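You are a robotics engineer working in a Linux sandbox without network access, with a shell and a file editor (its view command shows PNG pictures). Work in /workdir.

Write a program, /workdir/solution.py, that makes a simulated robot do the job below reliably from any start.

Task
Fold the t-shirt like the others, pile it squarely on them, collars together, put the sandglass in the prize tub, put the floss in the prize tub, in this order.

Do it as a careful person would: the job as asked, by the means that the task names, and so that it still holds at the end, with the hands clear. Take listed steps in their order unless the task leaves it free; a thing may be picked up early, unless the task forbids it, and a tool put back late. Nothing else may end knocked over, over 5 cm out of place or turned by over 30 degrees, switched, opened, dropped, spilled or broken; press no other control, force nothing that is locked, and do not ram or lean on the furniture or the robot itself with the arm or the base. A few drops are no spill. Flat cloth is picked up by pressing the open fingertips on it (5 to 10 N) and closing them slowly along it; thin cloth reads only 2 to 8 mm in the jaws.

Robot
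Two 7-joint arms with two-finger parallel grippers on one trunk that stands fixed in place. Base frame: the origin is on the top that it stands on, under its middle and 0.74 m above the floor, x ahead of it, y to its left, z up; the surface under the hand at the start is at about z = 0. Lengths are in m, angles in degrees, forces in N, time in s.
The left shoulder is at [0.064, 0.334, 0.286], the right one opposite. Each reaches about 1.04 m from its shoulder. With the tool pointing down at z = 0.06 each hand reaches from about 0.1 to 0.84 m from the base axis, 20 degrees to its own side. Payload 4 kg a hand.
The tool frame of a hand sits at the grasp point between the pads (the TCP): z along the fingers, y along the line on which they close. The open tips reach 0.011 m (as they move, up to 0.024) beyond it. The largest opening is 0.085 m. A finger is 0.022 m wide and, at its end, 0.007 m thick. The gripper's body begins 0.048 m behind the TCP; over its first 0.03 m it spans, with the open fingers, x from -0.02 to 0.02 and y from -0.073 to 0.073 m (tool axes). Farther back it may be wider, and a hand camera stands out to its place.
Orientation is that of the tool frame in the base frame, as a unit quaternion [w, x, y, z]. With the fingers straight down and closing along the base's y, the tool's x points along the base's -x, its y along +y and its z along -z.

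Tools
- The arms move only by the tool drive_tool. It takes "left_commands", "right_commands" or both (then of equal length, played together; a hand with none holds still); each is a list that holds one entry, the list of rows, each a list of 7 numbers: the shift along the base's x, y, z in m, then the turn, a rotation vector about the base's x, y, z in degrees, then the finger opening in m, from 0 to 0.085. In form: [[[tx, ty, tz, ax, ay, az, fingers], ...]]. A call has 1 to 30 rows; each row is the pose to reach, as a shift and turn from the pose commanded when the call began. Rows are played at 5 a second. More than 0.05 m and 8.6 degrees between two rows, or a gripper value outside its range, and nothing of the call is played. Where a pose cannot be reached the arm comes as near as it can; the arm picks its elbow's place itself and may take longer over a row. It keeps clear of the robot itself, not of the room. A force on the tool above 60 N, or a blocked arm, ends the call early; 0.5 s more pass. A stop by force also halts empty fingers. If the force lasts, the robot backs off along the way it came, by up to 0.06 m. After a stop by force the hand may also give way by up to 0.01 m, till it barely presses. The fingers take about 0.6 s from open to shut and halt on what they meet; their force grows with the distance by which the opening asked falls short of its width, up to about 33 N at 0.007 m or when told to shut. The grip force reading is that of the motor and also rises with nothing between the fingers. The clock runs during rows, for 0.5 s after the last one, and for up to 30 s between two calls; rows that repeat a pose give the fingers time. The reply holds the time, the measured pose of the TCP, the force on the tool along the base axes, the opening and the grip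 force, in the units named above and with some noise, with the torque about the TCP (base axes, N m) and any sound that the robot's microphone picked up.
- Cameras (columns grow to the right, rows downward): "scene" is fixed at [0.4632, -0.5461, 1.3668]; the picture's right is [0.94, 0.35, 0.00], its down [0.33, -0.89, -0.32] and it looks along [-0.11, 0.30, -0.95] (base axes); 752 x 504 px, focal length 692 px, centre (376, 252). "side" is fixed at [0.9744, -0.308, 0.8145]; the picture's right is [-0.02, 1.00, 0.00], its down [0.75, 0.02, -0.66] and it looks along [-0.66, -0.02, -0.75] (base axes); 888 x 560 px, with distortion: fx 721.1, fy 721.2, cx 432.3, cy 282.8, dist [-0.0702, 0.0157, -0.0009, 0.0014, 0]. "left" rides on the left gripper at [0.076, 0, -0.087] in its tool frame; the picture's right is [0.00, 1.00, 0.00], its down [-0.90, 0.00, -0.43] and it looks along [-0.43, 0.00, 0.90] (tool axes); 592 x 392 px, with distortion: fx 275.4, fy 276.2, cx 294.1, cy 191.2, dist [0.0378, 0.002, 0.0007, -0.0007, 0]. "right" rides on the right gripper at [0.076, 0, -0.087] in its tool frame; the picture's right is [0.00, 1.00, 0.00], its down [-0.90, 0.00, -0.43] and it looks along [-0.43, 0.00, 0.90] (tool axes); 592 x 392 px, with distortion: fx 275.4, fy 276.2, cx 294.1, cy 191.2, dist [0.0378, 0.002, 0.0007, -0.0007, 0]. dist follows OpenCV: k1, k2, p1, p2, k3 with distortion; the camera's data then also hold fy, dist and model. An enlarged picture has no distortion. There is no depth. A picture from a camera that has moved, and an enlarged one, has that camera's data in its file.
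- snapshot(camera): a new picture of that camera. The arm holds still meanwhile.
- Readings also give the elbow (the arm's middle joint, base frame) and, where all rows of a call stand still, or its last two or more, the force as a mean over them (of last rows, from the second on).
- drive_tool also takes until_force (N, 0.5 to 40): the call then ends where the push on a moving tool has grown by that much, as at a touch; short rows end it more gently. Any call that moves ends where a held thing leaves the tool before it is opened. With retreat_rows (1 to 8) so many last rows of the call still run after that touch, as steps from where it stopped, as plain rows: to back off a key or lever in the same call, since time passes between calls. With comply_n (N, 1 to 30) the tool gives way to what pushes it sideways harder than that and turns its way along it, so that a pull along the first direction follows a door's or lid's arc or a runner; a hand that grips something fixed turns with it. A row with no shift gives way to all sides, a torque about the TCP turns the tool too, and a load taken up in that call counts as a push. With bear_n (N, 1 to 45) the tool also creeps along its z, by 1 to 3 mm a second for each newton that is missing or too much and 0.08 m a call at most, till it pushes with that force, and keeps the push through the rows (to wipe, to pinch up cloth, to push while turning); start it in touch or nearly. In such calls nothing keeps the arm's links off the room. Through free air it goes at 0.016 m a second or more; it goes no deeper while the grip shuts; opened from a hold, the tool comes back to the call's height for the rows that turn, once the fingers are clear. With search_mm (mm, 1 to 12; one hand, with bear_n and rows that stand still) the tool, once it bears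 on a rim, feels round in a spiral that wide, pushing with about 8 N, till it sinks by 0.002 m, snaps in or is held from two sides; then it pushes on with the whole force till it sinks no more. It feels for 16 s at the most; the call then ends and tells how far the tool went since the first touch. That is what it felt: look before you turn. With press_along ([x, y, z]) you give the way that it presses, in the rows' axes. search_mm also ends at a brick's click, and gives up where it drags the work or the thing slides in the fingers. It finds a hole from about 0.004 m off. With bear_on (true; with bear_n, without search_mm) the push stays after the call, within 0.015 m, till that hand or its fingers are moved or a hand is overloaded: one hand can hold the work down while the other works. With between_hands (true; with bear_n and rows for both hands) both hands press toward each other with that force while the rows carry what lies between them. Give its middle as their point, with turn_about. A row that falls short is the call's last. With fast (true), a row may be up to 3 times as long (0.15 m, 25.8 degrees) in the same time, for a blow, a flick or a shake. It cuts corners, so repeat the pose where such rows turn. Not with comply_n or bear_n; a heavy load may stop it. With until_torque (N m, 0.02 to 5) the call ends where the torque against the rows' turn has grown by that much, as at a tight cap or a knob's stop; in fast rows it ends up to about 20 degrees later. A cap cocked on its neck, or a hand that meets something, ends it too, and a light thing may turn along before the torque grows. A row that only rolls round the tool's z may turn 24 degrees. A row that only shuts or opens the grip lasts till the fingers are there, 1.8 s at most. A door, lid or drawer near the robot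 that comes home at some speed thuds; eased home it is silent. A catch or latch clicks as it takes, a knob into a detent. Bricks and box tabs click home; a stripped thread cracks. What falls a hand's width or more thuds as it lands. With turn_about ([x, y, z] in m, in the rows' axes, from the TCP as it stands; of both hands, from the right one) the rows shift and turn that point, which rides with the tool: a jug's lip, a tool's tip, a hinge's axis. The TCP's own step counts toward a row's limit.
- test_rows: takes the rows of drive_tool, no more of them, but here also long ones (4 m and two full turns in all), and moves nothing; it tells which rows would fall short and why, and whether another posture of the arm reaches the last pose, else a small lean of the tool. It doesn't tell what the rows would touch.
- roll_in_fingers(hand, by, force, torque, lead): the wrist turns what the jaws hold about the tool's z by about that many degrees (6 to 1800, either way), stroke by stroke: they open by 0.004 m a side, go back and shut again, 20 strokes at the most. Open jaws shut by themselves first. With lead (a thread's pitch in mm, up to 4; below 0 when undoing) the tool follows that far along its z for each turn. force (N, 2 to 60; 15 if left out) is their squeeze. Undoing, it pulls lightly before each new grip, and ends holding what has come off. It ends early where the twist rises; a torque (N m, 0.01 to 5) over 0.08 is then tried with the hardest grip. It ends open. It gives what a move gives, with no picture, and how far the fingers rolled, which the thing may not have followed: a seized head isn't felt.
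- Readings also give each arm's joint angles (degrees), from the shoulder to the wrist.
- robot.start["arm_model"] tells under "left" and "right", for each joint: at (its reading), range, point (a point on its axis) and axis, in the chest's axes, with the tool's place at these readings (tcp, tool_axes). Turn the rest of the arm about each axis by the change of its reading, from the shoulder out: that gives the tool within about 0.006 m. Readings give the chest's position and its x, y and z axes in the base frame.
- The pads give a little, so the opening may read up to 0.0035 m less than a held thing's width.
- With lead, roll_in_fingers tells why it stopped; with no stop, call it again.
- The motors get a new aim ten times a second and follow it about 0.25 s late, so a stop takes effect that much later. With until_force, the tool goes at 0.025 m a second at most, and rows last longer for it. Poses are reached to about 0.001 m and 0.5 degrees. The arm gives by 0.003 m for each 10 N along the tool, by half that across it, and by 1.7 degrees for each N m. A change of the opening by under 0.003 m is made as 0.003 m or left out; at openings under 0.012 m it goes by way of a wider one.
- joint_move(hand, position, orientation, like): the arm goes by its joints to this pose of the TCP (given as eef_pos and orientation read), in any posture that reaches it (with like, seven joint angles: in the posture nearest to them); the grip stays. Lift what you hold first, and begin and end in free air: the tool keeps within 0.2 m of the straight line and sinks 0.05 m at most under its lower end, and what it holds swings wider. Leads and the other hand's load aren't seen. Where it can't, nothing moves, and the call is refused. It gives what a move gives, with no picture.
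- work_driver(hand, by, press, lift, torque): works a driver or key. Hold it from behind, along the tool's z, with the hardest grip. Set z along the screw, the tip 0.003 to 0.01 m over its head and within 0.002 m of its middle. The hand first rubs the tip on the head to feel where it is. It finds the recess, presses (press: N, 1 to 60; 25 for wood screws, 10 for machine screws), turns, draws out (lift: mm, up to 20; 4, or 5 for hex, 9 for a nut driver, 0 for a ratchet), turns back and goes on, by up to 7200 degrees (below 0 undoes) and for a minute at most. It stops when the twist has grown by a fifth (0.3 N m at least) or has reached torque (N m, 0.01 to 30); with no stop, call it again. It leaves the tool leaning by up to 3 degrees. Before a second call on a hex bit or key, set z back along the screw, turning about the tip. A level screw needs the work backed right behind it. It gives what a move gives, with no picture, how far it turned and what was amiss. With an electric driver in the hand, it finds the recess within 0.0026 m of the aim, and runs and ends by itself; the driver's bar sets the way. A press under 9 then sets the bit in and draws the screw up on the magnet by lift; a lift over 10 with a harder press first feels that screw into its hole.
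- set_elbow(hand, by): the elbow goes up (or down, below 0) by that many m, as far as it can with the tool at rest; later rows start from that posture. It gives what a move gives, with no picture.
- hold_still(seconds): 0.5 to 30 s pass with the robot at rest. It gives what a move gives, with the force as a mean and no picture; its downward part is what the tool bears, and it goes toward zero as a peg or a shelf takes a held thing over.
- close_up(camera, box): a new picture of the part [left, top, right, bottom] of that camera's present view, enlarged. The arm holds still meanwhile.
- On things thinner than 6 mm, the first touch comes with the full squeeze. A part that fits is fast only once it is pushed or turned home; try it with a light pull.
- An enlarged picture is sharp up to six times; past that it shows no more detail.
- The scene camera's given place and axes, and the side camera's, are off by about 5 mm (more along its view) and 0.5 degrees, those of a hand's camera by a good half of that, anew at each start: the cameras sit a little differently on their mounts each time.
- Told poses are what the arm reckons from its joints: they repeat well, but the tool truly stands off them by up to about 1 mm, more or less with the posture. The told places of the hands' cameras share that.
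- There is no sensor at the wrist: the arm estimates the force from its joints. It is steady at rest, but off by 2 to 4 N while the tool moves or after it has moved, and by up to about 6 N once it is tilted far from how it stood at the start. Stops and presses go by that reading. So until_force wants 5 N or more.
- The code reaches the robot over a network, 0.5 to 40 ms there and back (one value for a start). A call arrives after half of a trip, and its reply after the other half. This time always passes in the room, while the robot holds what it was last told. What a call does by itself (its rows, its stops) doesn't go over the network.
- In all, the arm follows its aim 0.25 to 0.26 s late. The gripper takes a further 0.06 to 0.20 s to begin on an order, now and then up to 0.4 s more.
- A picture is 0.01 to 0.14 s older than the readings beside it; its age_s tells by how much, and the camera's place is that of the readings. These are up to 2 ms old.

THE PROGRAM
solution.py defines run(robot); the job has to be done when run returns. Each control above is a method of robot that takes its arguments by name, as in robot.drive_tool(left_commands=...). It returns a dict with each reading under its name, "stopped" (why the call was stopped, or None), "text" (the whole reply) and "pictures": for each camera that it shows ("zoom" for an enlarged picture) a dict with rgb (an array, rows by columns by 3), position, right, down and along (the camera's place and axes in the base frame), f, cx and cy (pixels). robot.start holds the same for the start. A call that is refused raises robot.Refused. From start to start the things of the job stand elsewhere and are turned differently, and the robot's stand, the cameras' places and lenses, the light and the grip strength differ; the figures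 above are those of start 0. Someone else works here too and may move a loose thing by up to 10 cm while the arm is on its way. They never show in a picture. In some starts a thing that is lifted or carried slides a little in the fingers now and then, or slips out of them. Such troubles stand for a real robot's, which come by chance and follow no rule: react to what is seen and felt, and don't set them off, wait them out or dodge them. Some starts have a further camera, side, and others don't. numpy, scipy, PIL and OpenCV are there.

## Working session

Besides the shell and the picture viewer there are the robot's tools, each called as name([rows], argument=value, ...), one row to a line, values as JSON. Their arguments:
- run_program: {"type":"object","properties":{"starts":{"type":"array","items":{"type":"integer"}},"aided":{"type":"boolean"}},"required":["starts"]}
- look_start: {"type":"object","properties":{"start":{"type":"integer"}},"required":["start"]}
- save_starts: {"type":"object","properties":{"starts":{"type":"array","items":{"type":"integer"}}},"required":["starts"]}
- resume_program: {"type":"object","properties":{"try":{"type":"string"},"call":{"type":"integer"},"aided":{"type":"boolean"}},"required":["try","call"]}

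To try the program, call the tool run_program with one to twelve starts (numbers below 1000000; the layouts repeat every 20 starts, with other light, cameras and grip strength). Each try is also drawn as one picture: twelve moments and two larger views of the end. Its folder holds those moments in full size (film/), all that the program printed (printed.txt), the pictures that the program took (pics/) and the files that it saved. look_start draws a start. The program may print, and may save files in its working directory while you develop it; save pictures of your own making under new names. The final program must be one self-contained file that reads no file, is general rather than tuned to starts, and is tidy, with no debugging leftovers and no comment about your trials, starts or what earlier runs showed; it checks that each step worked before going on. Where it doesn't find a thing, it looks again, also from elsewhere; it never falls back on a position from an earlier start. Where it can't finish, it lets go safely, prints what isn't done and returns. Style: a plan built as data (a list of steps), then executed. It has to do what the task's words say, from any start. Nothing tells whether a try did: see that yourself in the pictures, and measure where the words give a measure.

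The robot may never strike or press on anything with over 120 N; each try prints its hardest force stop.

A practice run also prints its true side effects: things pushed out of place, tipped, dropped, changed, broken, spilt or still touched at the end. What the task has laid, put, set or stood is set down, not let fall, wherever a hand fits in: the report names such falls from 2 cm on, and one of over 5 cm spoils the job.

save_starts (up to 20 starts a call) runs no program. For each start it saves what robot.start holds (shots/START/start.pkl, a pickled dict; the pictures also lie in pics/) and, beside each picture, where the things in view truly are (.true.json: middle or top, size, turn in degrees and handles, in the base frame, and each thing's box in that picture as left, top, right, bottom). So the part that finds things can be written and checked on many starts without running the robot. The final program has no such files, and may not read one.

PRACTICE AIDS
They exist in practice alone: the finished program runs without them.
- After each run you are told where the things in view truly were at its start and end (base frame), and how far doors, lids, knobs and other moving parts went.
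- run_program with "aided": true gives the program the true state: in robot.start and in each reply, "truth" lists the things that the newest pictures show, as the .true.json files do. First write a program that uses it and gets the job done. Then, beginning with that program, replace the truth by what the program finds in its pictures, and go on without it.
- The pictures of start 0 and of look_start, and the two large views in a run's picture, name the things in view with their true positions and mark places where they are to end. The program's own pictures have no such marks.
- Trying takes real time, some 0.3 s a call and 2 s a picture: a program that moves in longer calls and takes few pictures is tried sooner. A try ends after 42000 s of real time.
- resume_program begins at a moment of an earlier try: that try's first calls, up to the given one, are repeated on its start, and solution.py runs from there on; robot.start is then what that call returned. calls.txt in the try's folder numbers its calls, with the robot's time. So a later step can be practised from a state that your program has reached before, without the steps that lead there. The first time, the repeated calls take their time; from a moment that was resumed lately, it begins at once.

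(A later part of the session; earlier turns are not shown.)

```bash
cd /workdir; cat dev/full.sh; cat dev/base.py; cat dev/see.py
```

```text
#!/bin/bash
cd /workdir; cat dev/base.py dev/see.py dev/shirt.py dev/job.py dev/dbg.py dev/trace.py dev/plan.py "$@" > solution.py; python3 -c "import solution"
"""Spreads and folds a crumpled t-shirt, piles it, and puts the sandglass and the floss in the prize tub."""
import contextlib
import itertools
import math
from dataclasses import dataclass

import cv2
import numpy as np
from scipy import ndimage, optimize
from scipy.spatial.transform import Rotation

HANDS = ("left", "right")
SIDE = {"left": 1, "right": -1}
OTHER = {"left": "right", "right": "left"}
SHOULDER = {"left": np.array([0.06, 0.33, 0.286]), "right": np.array([0.06, -0.33, 0.286])}
UPPER_ARM, FOREARM, WRIST_TO_TCP = 0.421, 0.314, 0.31
CAMERA_ON_TOOL = np.array([0.076, 0.0, -0.087])
OPEN = 0.085
UP = np.array([0.0, 0.0, 1.0])


class Trouble(Exception):
    """A step did not go as planned and may be tried again."""


class Spoiled(Trouble):
    """The shirt has to be spread anew."""


# ---------------------------------------------------------------- geometry

def norm(v):
    return np.linalg.norm(v, axis=-1)


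def unit(v):
    v = np.asarray(v, float)
    return v / np.maximum(norm(v), 1e-9)[..., None]


def heading(v):
    return math.degrees(math.atan2(v[1], v[0]))


def toward(angle):
    return np.stack([np.cos(np.radians(angle)), np.sin(np.radians(angle))], -1)


def leftward(v):
    return np.stack([-v[..., 1], v[..., 0]], -1)


def wrap(angle, period=360.0):
    return (angle + period / 2) % period - period / 2


def at(xy, z):
    xy = np.asarray(xy, float)
    return np.concatenate([xy[..., :2], np.broadcast_to(z, xy.shape[:-1])[..., None]], -1)


def outline_points(corners, spacing):
    corners = np.asarray(corners, float)
    return np.vstack([np.linspace(p, q, max(1, round(norm(q - p) / spacing)), endpoint=False)
                      for p, q in zip(corners, np.roll(corners, -1, 0))])


def inner_points(corners, spacing):
    corners = np.float32(corners)
    grid = itertools.product(*(np.arange(low, high, spacing) for low, high in zip(corners.min(0), corners.max(0))))
    return np.array([p for p in grid if cv2.pointPolygonTest(corners, (float(p[0]), float(p[1])), False) > 0])


def rectangle(x0, x1, y0, y1):
    return np.array([(x0, y0), (x1, y0), (x1, y1), (x0, y1)])


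def mirrored(half):
    half = np.asarray(half, float)
    return np.vstack([half, half[::-1] * (1, -1)])


@dataclass
class Frame:
    """A place and a heading on the table."""
    origin: np.ndarray
    angle: float

    def world(self, local):
        u, local = toward(self.angle), np.asarray(local, float)
        return self.origin + local[..., :1] * u + local[..., 1:2] * leftward(u)

    def local(self, world):
        u, d = toward(self.angle), np.asarray(world, float)[..., :2] - self.origin
        return np.stack([d @ u, d @ leftward(u)], -1)

    def ahead(self, distance):
        return Frame(self.world((distance, 0.0)), self.angle)


TABLE = Frame(np.zeros(2), 0.0)


# ---------------------------------------------------------------- reach
# A pose is [x, y, z, yaw, lean_x, lean_y, opening]: fingers down, turned by yaw (never wrapped, so that it
# follows the wrist's roll), then the tips swung toward the lean vector by its length in degrees.

def aim(pos=None, yaw=None, lean=None, grip=None):
    """A pose in which whatever is left out stays as it is."""
    pose = np.full(7, np.nan)
    for part, value in ((slice(0, 3), pos), (3, yaw), (slice(4, 6), lean), (6, grip)):
        if value is not None:
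            pose[part] = value
    return pose


def swing(lean):
    return Rotation.from_rotvec([lean[1], -lean[0], 0.0], degrees=True)


def tool_rotation(pose):
    return swing(pose[4:6]) * Rotation.from_euler("yz", [180, pose[3]], degrees=True)


def outward(hand, pos):
    return heading(np.asarray(pos[:2]) - SHOULDER[hand][:2])


def skeleton(hand, tcp, lean):
    """Elbow, wrist and tool direction of an arm with its elbow up."""
    tilt = np.radians(norm(lean))
    tool = at(unit(lean) * np.sin(tilt)[..., None], -np.cos(tilt))
    wrist = tcp - WRIST_TO_TCP * tool
    span = np.clip(norm(wrist - SHOULDER[hand]), 0.15, UPPER_ARM + FOREARM - 1e-3)[..., None]
    along = unit(wrist - SHOULDER[hand])
    foot = (UPPER_ARM ** 2 - FOREARM ** 2 + span ** 2) / (2 * span)
    rise = unit(UP - along * along[..., 2:]) * np.sqrt(np.maximum(UPPER_ARM ** 2 - foot ** 2, 0))
    return SHOULDER[hand] + along * foot + rise, wrist, tool


def strain(hand, tcp, lean=(0.0, 0.0)):
    """By about how many metres a pose lies outside the arm's easy reach."""
    elbow, wrist, tool = skeleton(hand, np.asarray(tcp, float), np.asarray(lean, float))
    span = norm(wrist - SHOULDER[hand])
    bend = np.degrees(np.arccos(np.clip((unit(wrist - elbow) * tool).sum(-1), -1, 1)))
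    elbow_out = ((elbow - SHOULDER[hand])[..., :2] * unit((wrist - SHOULDER[hand])[..., :2])).sum(-1)
    return (np.maximum(0.25 - span, 0) + np.maximum(span - 0.70, 0) + 0.003 * np.maximum(bend - 108, 0)
            + 0.7 * np.maximum(0.04 - elbow_out, 0))


def least_lean(hand, tcp, direction=None, wish=(0.0, 0.0), most=70):
    """The lean nearest to the wish, varied along one direction, that brings a place into easy reach."""
    direction = outward(hand, tcp) if direction is None else direction
    change = np.arange(-most, most + 1.0)
    leans = np.asarray(wish) + change[:, None] * toward(direction)
    return leans[np.argmin(strain(hand, tcp, leans) + 2e-4 * np.abs(change))]


def within_wrist(hand, pos, yaw):
    return float(np.clip(yaw, outward(hand, pos) + 15, outward(hand, pos) + 345))


def easy(hand, tcp, yaw, grip=None, lean=0.0):
    """A pose at this place, as near to the yaw and the outward lean as the arm easily allows."""
    wish = lean * toward(outward(hand, tcp))
    return aim(tcp, within_wrist(hand, tcp, yaw), least_lean(hand, tcp, wish=wish), grip)


def arm_gap(left_tcp, right_tcp):
    """The least distance between the middle lines of the two arms, with the fingers down."""
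    chains = []
    for hand, tcp in zip(HANDS, (left_tcp, right_tcp)):
        elbow, wrist, _ = skeleton(hand, tcp, np.zeros(2))
        joints = [SHOULDER[hand] + 0 * tcp, elbow, wrist, tcp]
        chains.append(np.stack([p + (q - p) * k for p, q in zip(joints, joints[1:]) for k in (0, 0.33, 0.67)], -2))
    return norm(chains[0][..., :, None, :] - chains[1][..., None, :, :]).min((-1, -2))


def effort(frame, stations):
    """How awkward some (weight, height, {hand: point in the frame}) stations are for the arms."""
    total = 0.0
    for weight, z, points in stations:
        tcp = {hand: at(frame.world(point), z) for hand, point in points.items()}
        for hand, place in tcp.items():
            out = unit((place - SHOULDER[hand])[..., :2])
            leans = (-10, 10, 30) if z > 0.2 else (0,)
            total = total + weight * np.min([strain(hand, place, lean * out) for lean in leans], 0)
        if len(tcp) == 2:
            wanted = np.minimum(0.17, norm(tcp["left"] - tcp["right"]) - 0.005)
            total = total + np.maximum(wanted - arm_gap(tcp["left"], tcp["right"]), 0)
    return total


def best_yaw(hand, yaw, stations, period=180.0):
    """The equivalent yaw that keeps the wrist farthest from its stop at all (place, added turn) stations."""
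    options = yaw % period + period * np.arange(-2, 2 + 720 // period)
    off = [np.abs(options + turn - outward(hand, pos) - 180) for pos, turn in stations]
    return float(options[np.argmin(np.max(off, 0))])


def tip_reach(opening):
    """How far the fingertips stand beyond the TCP."""
    return 0.024 - 0.057 * (1 - math.sqrt(1 - (opening / 0.114 - 0.104) ** 2))


# ---------------------------------------------------------------- motion

class Arms:
    """Plays absolute poses through drive_tool and keeps track of what was commanded."""

    def __init__(self, robot):
        self.robot, self.last, self.pose = robot, robot.start, {}
        self.laden = dict.fromkeys(HANDS, False)
        for hand in HANDS:
            opening = self.opening(hand)
            self.pose[hand] = aim(grip=min(OPEN, opening) if opening > 0.015 else 0.0)
            self.sync(hand, anew=True)

    def opening(self, hand):
        return self.last[hand + "_opening"]

    def position(self, hand):
        return np.array(self.last[hand + "_eef_pos"], float)

    def sync(self, hand, anew=False):
        w, x, y, z = self.last[hand + "_orientation"]
        rotation, pose = Rotation.from_quat([x, y, z, w]), self.pose[hand]
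        tool = rotation.apply(UP)
        pose[:3] = self.position(hand)
        pose[4:6] = unit(tool[:2]) * math.degrees(math.acos(np.clip(-tool[2], -1, 1)))
        if anew:
            pose[3] = outward(hand, pose) + 180 - SIDE[hand] * self.last[hand + "_joint angles"][6]
        pose[3] += wrap(heading((swing(pose[4:6]).inv() * rotation).apply([-1, 0, 0])) - pose[3])

    def rows(self, hand, track):
        start = self.pose[hand]
        back = tool_rotation(start).inv()
        return [[np.r_[p[:3] - start[:3], (tool_rotation(p) * back).as_rotvec(degrees=True), p[6]].tolist()
                 for p in track]]

    def tracks(self, legs, fast):
        now = {h: self.pose[h].copy() for h in HANDS if any(h in leg for leg in legs)}
        tracks = {h: [] for h in now}
        longest, widest = (0.12, 20.0) if fast else (0.045, 7.0)
        for leg in legs:
            goal = {h: np.where(np.isnan(leg.get(h, aim())), now[h], leg.get(h, aim())) for h in now}
            count = max(leg.get("rows", 1), *(
                math.ceil(max(norm((goal[h] - now[h])[:3]) / min(longest, leg.get("step", longest)),
                              norm((goal[h] - now[h])[3:6]) / widest)) for h in now))
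            for h in now:
                track = np.linspace(now[h], goal[h], count + 1)[1:]
                track[:, 6] = goal[h][6]
                tracks[h].extend(track)
            now = goal
        return tracks

    def move(self, *legs, fast=False, **options):
        """Plays legs of the form {hand: pose, "rows": least rows, "step": longest row}; tells if it got there."""
        tracks, arrived = self.tracks(legs, fast), True
        if fast:
            options["fast"] = True
        for first in range(0, len(next(iter(tracks.values()))), 30):
            part = {h: track[first:first + 30] for h, track in tracks.items()}
            self.last = self.robot.drive_tool(**{h + "_commands": self.rows(h, t) for h, t in part.items()}, **options)
            arrived = not self.last["stopped"]
            for hand, track in part.items():
                self.pose[hand] = track[-1].copy()
                short = norm(self.position(hand) - track[-1][:3]) > 0.012
                if short or self.last["stopped"] or "bear_n" in options:
                    self.sync(hand)
                arrived = arrived and not short
            if self.last["stopped"]:
                break
        return arrived

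    def repose(self, hand, pose):
        """Takes an empty hand to a pose by its joints, into the plain elbow-up posture."""
        x, y, z, w = tool_rotation(pose).as_quat()
        out = outward(hand, pose)
        like = [-SIDE[hand] * out, 20, 0, 80, 0, 80, SIDE[hand] * (180 + out - pose[3])]
        try:
            self.last = self.robot.joint_move(hand=hand, position=pose[:3].tolist(), orientation=[w, x, y, z], like=like)
        except self.robot.Refused:
            return
        self.sync(hand, anew=True)

    def raise_elbow(self, hand):
        pose = self.pose[hand]
        droop = skeleton(hand, pose[:3], pose[4:6])[0][2] - self.last[hand + "_elbow"][2]
        if droop > 0.025:
            with contextlib.suppress(self.robot.Refused):
                self.last = self.robot.set_elbow(hand=hand, by=float(droop))

    def travel(self, goals):
        """Takes the hands through free air to full poses, mending an awkward posture on the way."""
        legs = goals, {hand: aim() for hand in goals}
        arrived = self.move(*legs, fast=True)
        for hand, pose in goals.items():
            self.raise_elbow(hand)
            joints = self.last[hand + "_joint angles"]
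            if abs(joints[2]) > 70 or joints[1] < -15 or norm(self.position(hand) - pose[:3]) > 0.012:
                self.repose(hand, pose)
                arrived = False
        return arrived or self.move(*legs, fast=True)

# ---------------------------------------------------------------- top views
# A top view is the table seen from straight above: rows run along x, columns along y.

RES = 0.001
MAP_CORNER, MAP_SHAPE = np.array([0.0, -0.75]), (850, 1500)
CLEAR_BOX = [106, 0, 482, 234]      # the part of a hand camera's picture that open fingers leave free
NEAR_BOX = [106, 40, 482, 340]      # the part that shows what lies under the fingers


def to_cell(xy):
    return (np.asarray(xy)[..., :2] - MAP_CORNER) / RES


def to_table(cell):
    return np.asarray(cell) * RES + MAP_CORNER


def sample(image, xy, order=0):
    return ndimage.map_coordinates(image, np.moveaxis(to_cell(xy), -1, 0), order=order, mode="nearest")


def painted(polygon):
    mask = np.zeros(MAP_SHAPE, np.uint8)
    cv2.fillPoly(mask, [np.round(to_cell(polygon)[:, ::-1]).astype(np.int32)], 1)
    return mask > 0


def distance_to(mask):
    return cv2.distanceTransform((~mask).astype(np.uint8), cv2.DIST_L2, 5) * RES


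def points_of(mask):
    return to_table(np.argwhere(mask))


def area_of(mask):
    return np.count_nonzero(mask) * RES ** 2


def contour_of(mask):
    contours = cv2.findContours(mask.astype(np.uint8), cv2.RETR_EXTERNAL, cv2.CHAIN_APPROX_NONE)[0]
    return to_table(max(contours, key=cv2.contourArea)[:, 0, ::-1])


def blobs(mask, least_area):
    """The connected parts of a mask, largest first."""
    count, labels, stats, _ = cv2.connectedComponentsWithStats(mask.astype(np.uint8))
    order = sorted(range(1, count), key=lambda k: -stats[k, cv2.CC_STAT_AREA])
    return [labels == k for k in order if stats[k, cv2.CC_STAT_AREA] * RES ** 2 >= least_area]


def enclosing_box(points):
    """The least rectangle round some points: its frame, x along the long side, and its two sides."""
    (x, y), (a, b), angle = cv2.minAreaRect(np.asarray(points, np.float32) * 1000)
    return Frame(np.array([x, y]) / 1000, angle if a >= b else angle + 90), max(a, b) / 1000, min(a, b) / 1000


def top_view(pictures, z=0.0):
    """Maps enlarged pictures onto the level z; gives colours and where they are known. Earlier pictures win."""
    rgb, seen = np.zeros(MAP_SHAPE + (3,), np.uint8), np.zeros(MAP_SHAPE, bool)
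    for p in pictures:
        lens = np.array([[p["f"], 0, p["cx"]], [0, p["f"], p["cy"]], [0, 0, 1]])
        plane = np.column_stack([[0, RES, 0], [RES, 0, 0], at(MAP_CORNER, z) - p["position"]])
        warp = lens @ np.array([p["right"], p["down"], p["along"]]) @ plane
        layer, inside = (cv2.warpPerspective(image, warp, MAP_SHAPE[::-1], flags=cv2.INTER_LINEAR | cv2.WARP_INVERSE_MAP)
                         for image in (p["rgb"], np.full(p["rgb"].shape[:2], 255, np.uint8)))
        new = (inside == 255) & ~seen
        rgb[new], seen = layer[new], seen | new
    return rgb, seen


def filled(mask):
    return painted(contour_of(mask))


def grown(mask, margin):
    return distance_to(mask) <= margin


def hues(rgb):
    """The logarithms of red over green and of blue over green."""
    r, g, b = cv2.split(np.log(cv2.GaussianBlur(rgb, (0, 0), 1.0).astype(np.float32) + 4))
    return r - g, b - g


def table_colour(rgb):
    """The colour of the commonest hue in a picture."""
    red, blue_ = hues(rgb)
    counts, reds, blues = np.histogram2d(red.ravel(), blue_.ravel(), 40, [[-0.6, 0.2], [-0.3, 0.5]])
    i, j = np.unravel_index(np.argmax(ndimage.gaussian_filter(counts, 1.0)), counts.shape)
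    return np.median(rgb[np.hypot(red - reds[i] - 0.01, blue_ - blues[j] - 0.01) < 0.07], 0)


# These tests take pictures that are balanced so that the table looks grey.

def orange(rgb):
    red, blue_ = hues(rgb)
    return (red > 0.26) & (red - blue_ > 0.6)


def green(rgb):
    red, blue_ = hues(rgb)
    return (red < -0.1) & (blue_ < -0.14)


def purple(rgb):
    red, blue_ = hues(rgb)
    return (red > 0.2) & (blue_ > 0.22)


def blue(rgb):
    red, blue_ = hues(rgb)
    return (red < -0.17) & (blue_ > 0.2)


def far_edge(rgb, seen):
    """Where the grey of the table ends, along x."""
    middle = seen & painted(rectangle(0.4, 0.85, -0.4, 0.4))
    red, blue_ = hues(rgb)
    grey = middle & (np.abs(red - blue_) < 0.13)
    rows = np.flatnonzero(grey.sum(1) > 0.45 * np.maximum(middle.sum(1), 100))
    return rows.max() * RES + MAP_CORNER[0] if len(rows) else 0.6


def print_on(mask, cloth):
    """The white print: the largest hole in a patch of cloth."""
    holes = blobs(mask & ~cloth, 0.0008)
    return holes[0] if holes else np.zeros(MAP_SHAPE, bool)
```

```bash
cd /workdir; cat dev/shirt.py; cat dev/plan.py; cat dev/dbg.py dev/trace.py
```

```text
# ---------------------------------------------------------------- the shirt
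# The shirt's frame has its origin in the middle of the hem and its x toward the collar.

NECK = [(0.378, 0.135), (0.41, 0.062), (0.425, 0.051), (0.408, 0.0)]
BODY = mirrored([(0.0, 0.158), (0.247, 0.158)] + NECK)
SHIRT = mirrored([(0.0, 0.158), (0.247, 0.158), (0.222, 0.184), (0.292, 0.243)] + NECK)
HALF_WIDTH = 0.093      # of a folded shirt
HAND_SPREAD = 0.065     # the two hands hold a folded shirt this far from its middle line
PACKET = rectangle(0.0, 0.207, -HALF_WIDTH, HALF_WIDTH)

FOLD_STATIONS = [
    (1.0, 0.03, {"left": (0.02, -0.15), "right": (0.3, -0.2)}),
    (1.0, 0.03, {"right": (0.02, 0.15), "left": (0.3, 0.2)}),
    (1.0, 0.03, {"left": (0.4, HAND_SPREAD), "right": (0.4, -HAND_SPREAD)}),
    (1.0, 0.03, {"left": (0.015, HAND_SPREAD), "right": (0.015, -HAND_SPREAD)}),
]


def folded(outline, sides):
    """An outline with the given sides (-1 right, 1 left) folded in."""
    points = outline_points(outline, 0.004)
    points[:, 1] = np.clip(points[:, 1], -HALF_WIDTH if -1 in sides else -1, HALF_WIDTH if 1 in sides else 1)
    return points


@dataclass
class Match:
    """How an outline lies on the cloth: the share of it that is covered, and the cloth's share outside it."""
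    frame: Frame
    cover: float
    stray: float


class Cloth:
    """The loose shirt as seen from above."""

    def __init__(self, blob):
        self.mask = filled(blob)
        self.print = print_on(self.mask, blob)
        self.points, self.contour = points_of(self.mask), contour_of(self.mask)
        self.centre = self.points.mean(0)

    def tip_near(self, place, within=0.045):
        """The outermost point of the cloth near a place."""
        away = norm(self.contour - place)
        near = self.contour[away <= max(within, away.min() + 0.01)]
        return near[np.argmax(near @ unit(place - self.centre))]

    def tip_grip(self, tip):
        """Where to pinch a tip, and the heading from there into the cloth."""
        inward = unit(self.points[norm(self.points - tip) < 0.05].mean(0) - tip)
        return tip + 0.018 * inward, heading(inward)

    def extent(self, frame, axis, sign, band):
        """How far the cloth reaches along one of a frame's axes, within a band of the other."""
        local = frame.local(self.points)
        inside = local[(local[:, 1 - axis] >= min(band)) & (local[:, 1 - axis] <= max(band))]
        if len(inside) < 50:
            raise Spoiled("there is no cloth where the shirt should lie")
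        return sign * np.percentile(sign * inside[:, axis], 99.8)

    def match(self, core, whole, angles):
        """Lays an outline on the cloth; what is in the whole but not in its core may be tucked away."""
        rim = np.vstack([outline_points(core, 0.008), outline_points(whole, 0.008)])
        inner = inner_points(whole, 0.014)
        signed = distance_to(self.mask) - distance_to(~self.mask)
        near_edge, soft_mask = np.exp(-(signed / 0.009) ** 2), np.clip(0.5 - signed / 0.016, 0, 1)

        def score(frame):
            return 0.5 * sample(near_edge, frame.world(rim), 1).mean(-1) + sample(soft_mask, frame.world(inner), 1).mean(-1)

        shifts = np.array(list(itertools.product(np.arange(-0.06, 0.061, 0.012), repeat=2)))
        guesses = []
        for angle in angles:
            origins = Frame(self.centre + shifts, angle).world(-inner.mean(0))
            scores = score(Frame(origins[:, None], angle))
            guesses.append((scores.max(), *origins[np.argmax(scores)] * 200, angle))
        fits = [optimize.minimize(lambda p: -score(Frame(p[:2] / 200, p[2])), guess[1:], method="Nelder-Mead",
                                  options={"initial_simplex": guess[1:] + np.eye(4, 3), "xatol": 0.05})
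                for guess in sorted(guesses)[-4:]]
        x, y, angle = min(fits, key=lambda fit: fit.fun).x
        frame = Frame(np.array([x, y]) / 200, wrap(angle))
        core_mask = painted(frame.world(core))
        stray = self.mask & ~grown(painted(frame.world(whole)), 0.012)
        return Match(frame, area_of(core_mask & grown(self.mask, 0.006)) / area_of(core_mask),
                     area_of(stray) / area_of(core_mask))


@dataclass
class Pile:
    """The folded shirts: the frame is in their middle, with x from the collars to the fold."""
    frame: Frame
    length: float
    width: float
    top: float

    def zone(self, margin):
        a, b = self.length / 2 + margin, self.width / 2 + margin
        return painted(self.frame.world(rectangle(-a, a, -b, b)))


def folded_shirts(rgb, seen):
    """The patches of a top view that are wholly in view and look like a folded shirt, each with its print."""
    cloth, found = orange(rgb) & seen, []
    for blob in blobs(cloth, 0.015):
        mask = filled(blob)
        frame, length, width = enclosing_box(contour_of(mask))
        tooth = print_on(mask, cloth)
        if tooth.any() and area_of(mask) > 0.83 * length * width and 0.15 < width < length < 0.28:
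            found.append((mask, tooth))
    return found


# ---------------------------------------------------------------- looking

class Eyes:
    """Takes pictures with the hands' cameras."""

    def __init__(self, robot, arms):
        self.robot, self.arms, self.gain = robot, arms, {}

    def picture(self, hand, box=CLEAR_BOX):
        picture = dict(self.robot.close_up(camera=hand, box=box)["pictures"]["zoom"])
        rgb = np.asarray(picture["rgb"], np.uint8)
        if hand not in self.gain:
            self.gain[hand] = 110 / table_colour(rgb)
        picture["rgb"] = np.clip(rgb * self.gain[hand], 0, 255).astype(np.uint8)
        return picture

    @staticmethod
    def view(hands, xy, height, yaws):
        """The hand and pose that best bring a camera straight over a place, as high as asked if that is in reach."""
        options = []
        for hand, yaw, z in itertools.product(hands, yaws, height - np.arange(0, 0.15, 0.02)):
            pose = aim((0, 0, 0), yaw, -12 * toward(yaw))
            pose[:3] = at(xy, max(z, 0.26)) - tool_rotation(pose).apply(CAMERA_ON_TOOL)
            cost = strain(hand, pose[:3], pose[4:6]) + 0.4 * (height - z) + 3e-4 * abs(yaw - 180)
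            options.append((cost + abs(within_wrist(hand, pose, yaw) - yaw) - 0.02 * SIDE[hand] * xy[1], hand, pose))
        return min(options, key=lambda option: option[0])[1:]

    def look(self, xy, height, hands=HANDS, yaws=(180, 135, 225, 90, 270)):
        """A picture from above a place, with the other hand out of the way."""
        hand, pose = self.view(hands, xy, height, yaws)
        if not self.arms.laden[hand]:
            pose[6] = OPEN
        self.arms.travel({hand: pose, OTHER[hand]: rest_pose(OTHER[hand])})
        return self.picture(hand)

    def look_with_both(self, x, spread):
        goals = dict(self.view([hand], (x, SIDE[hand] * spread), 0.63, [180]) for hand in HANDS)
        for pose in goals.values():
            pose[6] = OPEN
        self.arms.travel(goals)
        return [self.picture(hand) for hand in HANDS]


def rest_pose(hand):
    return aim((0.46, SIDE[hand] * 0.37, 0.26), 180.0, (0.0, 0.0))


# ---------------------------------------------------------------- the plan

@dataclass
class Step:
    what: str
    skill: object
    arguments: tuple = ()
    tries: int = 4


PLAN = [
    Step("spread the t-shirt face down", Job.spread, tries=8),
    Step("fold in its right side", Job.fold_side, (-1, ())),
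    Step("fold in its left side", Job.fold_side, (1, (-1,))),
    Step("fold it in half", Job.fold_half),
    Step("lay it on the pile", Job.pile_up),
    Step("put the sandglass in the prize tub", Job.put_in_tub, ("sandglass",), tries=6),
    Step("put the floss in the prize tub", Job.put_in_tub, ("floss",), tries=6),
]


def run(robot):
    """Works through the plan; a step that fails is tried again, and a spoiled shirt starts the plan anew."""
    job, index, failures = Job(robot), 0, [0] * len(PLAN)
    while index < len(PLAN):
        step = PLAN[index]
        try:
            step.skill(job, *step.arguments)
            index += 1
        except (Trouble, robot.Refused) as trouble:
            print(f"{step.what}: {trouble}")
            failures[index] += 1
            job.stand_clear()
            if failures[index] >= step.tries:
                print("Not done:", "; ".join(rest.what for rest in PLAN[index:]))
                return
            if isinstance(trouble, Spoiled):
                index = 0
    job.stand_clear()

import os, json, time
T0 = time.time()
START=int(os.getcwd().split('start')[-1].split('_')[0]) if 'start' in os.getcwd() else -1
RUN=int(os.path.basename(os.getcwd())[:3]) if 'start' in os.getcwd() else -1
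def truth(r,name):
    for t in r.get('truth',[]):
        if t['name']==name and 'centre' in t: return t
def LOG(*a):
    with open('log.txt','a') as f: f.write(' '.join(map(str,a))+'\n')
def P(m,r,tr=False):
    s=truth(r,'orange t-shirt')
    LOG(m,'real',round(time.time()-T0),'clk',r.get('clock'),r['stopped'],*[(h[0],r.get(h+'_eef_pos'),r.get(h+'_ft_force'),r.get(h+'_opening'),[round(j) for j in r[h+'_joint angles']]) for h in HANDS if h+'_opening' in r],
      (s.get('own_corners'),s.get('neck'),s.get('lies_open'),s.get('top_z')) if s and tr else '')

def _wrap(cls,name,pre=False):
    f=getattr(cls,name)
    def g(self,*a,**k):
        arms=getattr(self,'arms',self)
        short=lambda v: np.round(v,3).tolist() if isinstance(v,np.ndarray) and v.size<9 else ({x:short(y) for x,y in v.items()} if isinstance(v,dict) else ([short(x) for x in v] if isinstance(v,(list,tuple)) else (round(float(v),3) if isinstance(v,float) else ((short(v.origin),short(float(v.angle))) if isinstance(v,Frame) else ((short(v.frame),short(v.cover),short(v.stray)) if isinstance(v,Match) else (v if isinstance(v,(str,int,bool)) or v is None else type(v).__name__))))))
        if pre: LOG('>>',name,short(a))
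        r=f(self,*a,**k)
        if isinstance(arms,Arms): P('  <'+name+' '+str(short(r))[:150],arms.last)
        else: LOG('  <'+name,short(r))
        return r
    setattr(cls,name,g)
for n in 'survey measure_pile lay_by_tip lay_by_corners lay_by_hem lay pinch fold_side fold_half fold_over pile_up check_pile lay_aside put_in_tub grasp find stand_clear'.split(): _wrap(Job,n,True)
for n in 'carry release touch_down still_at'.split(): _wrap(Job,n)
for n in 'repose'.split(): _wrap(Arms,n,True)
_wrap(Cloth,'match')
_re=Arms.raise_elbow
def _raise(self,hand):
    a=self.last; _re(self,hand)
    if self.last is not a: LOG('  elbow',hand,a[hand+'_joint angles'],a['clock'],'->',self.last[hand+'_joint angles'],self.last['clock'])
Arms.raise_elbow=_raise
_mv=Arms.move
def _move(self,*a,**k):
    r=_mv(self,*a,**k)
    if not r: LOG('  SHORT',self.last.get('text','')[:300].replace('\n',' '))
    return r
Arms.move=_move
_mp=Job.measure_pile
def _m(self,xy):
    _mp(self,xy); LOG('  pile',self.pile)
Job.measure_pile=_m
_pic=Eyes.picture
_N=[0]
def _p(self,hand,box=CLEAR_BOX):
    r=_pic(self,hand,box); _N[0]+=1; LOG('  pic',_N[0],hand,np.round(r['position'],3)); return r
Eyes.picture=_p
_print=print
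def print(*a): LOG('!!',*a); _print(*a)
```

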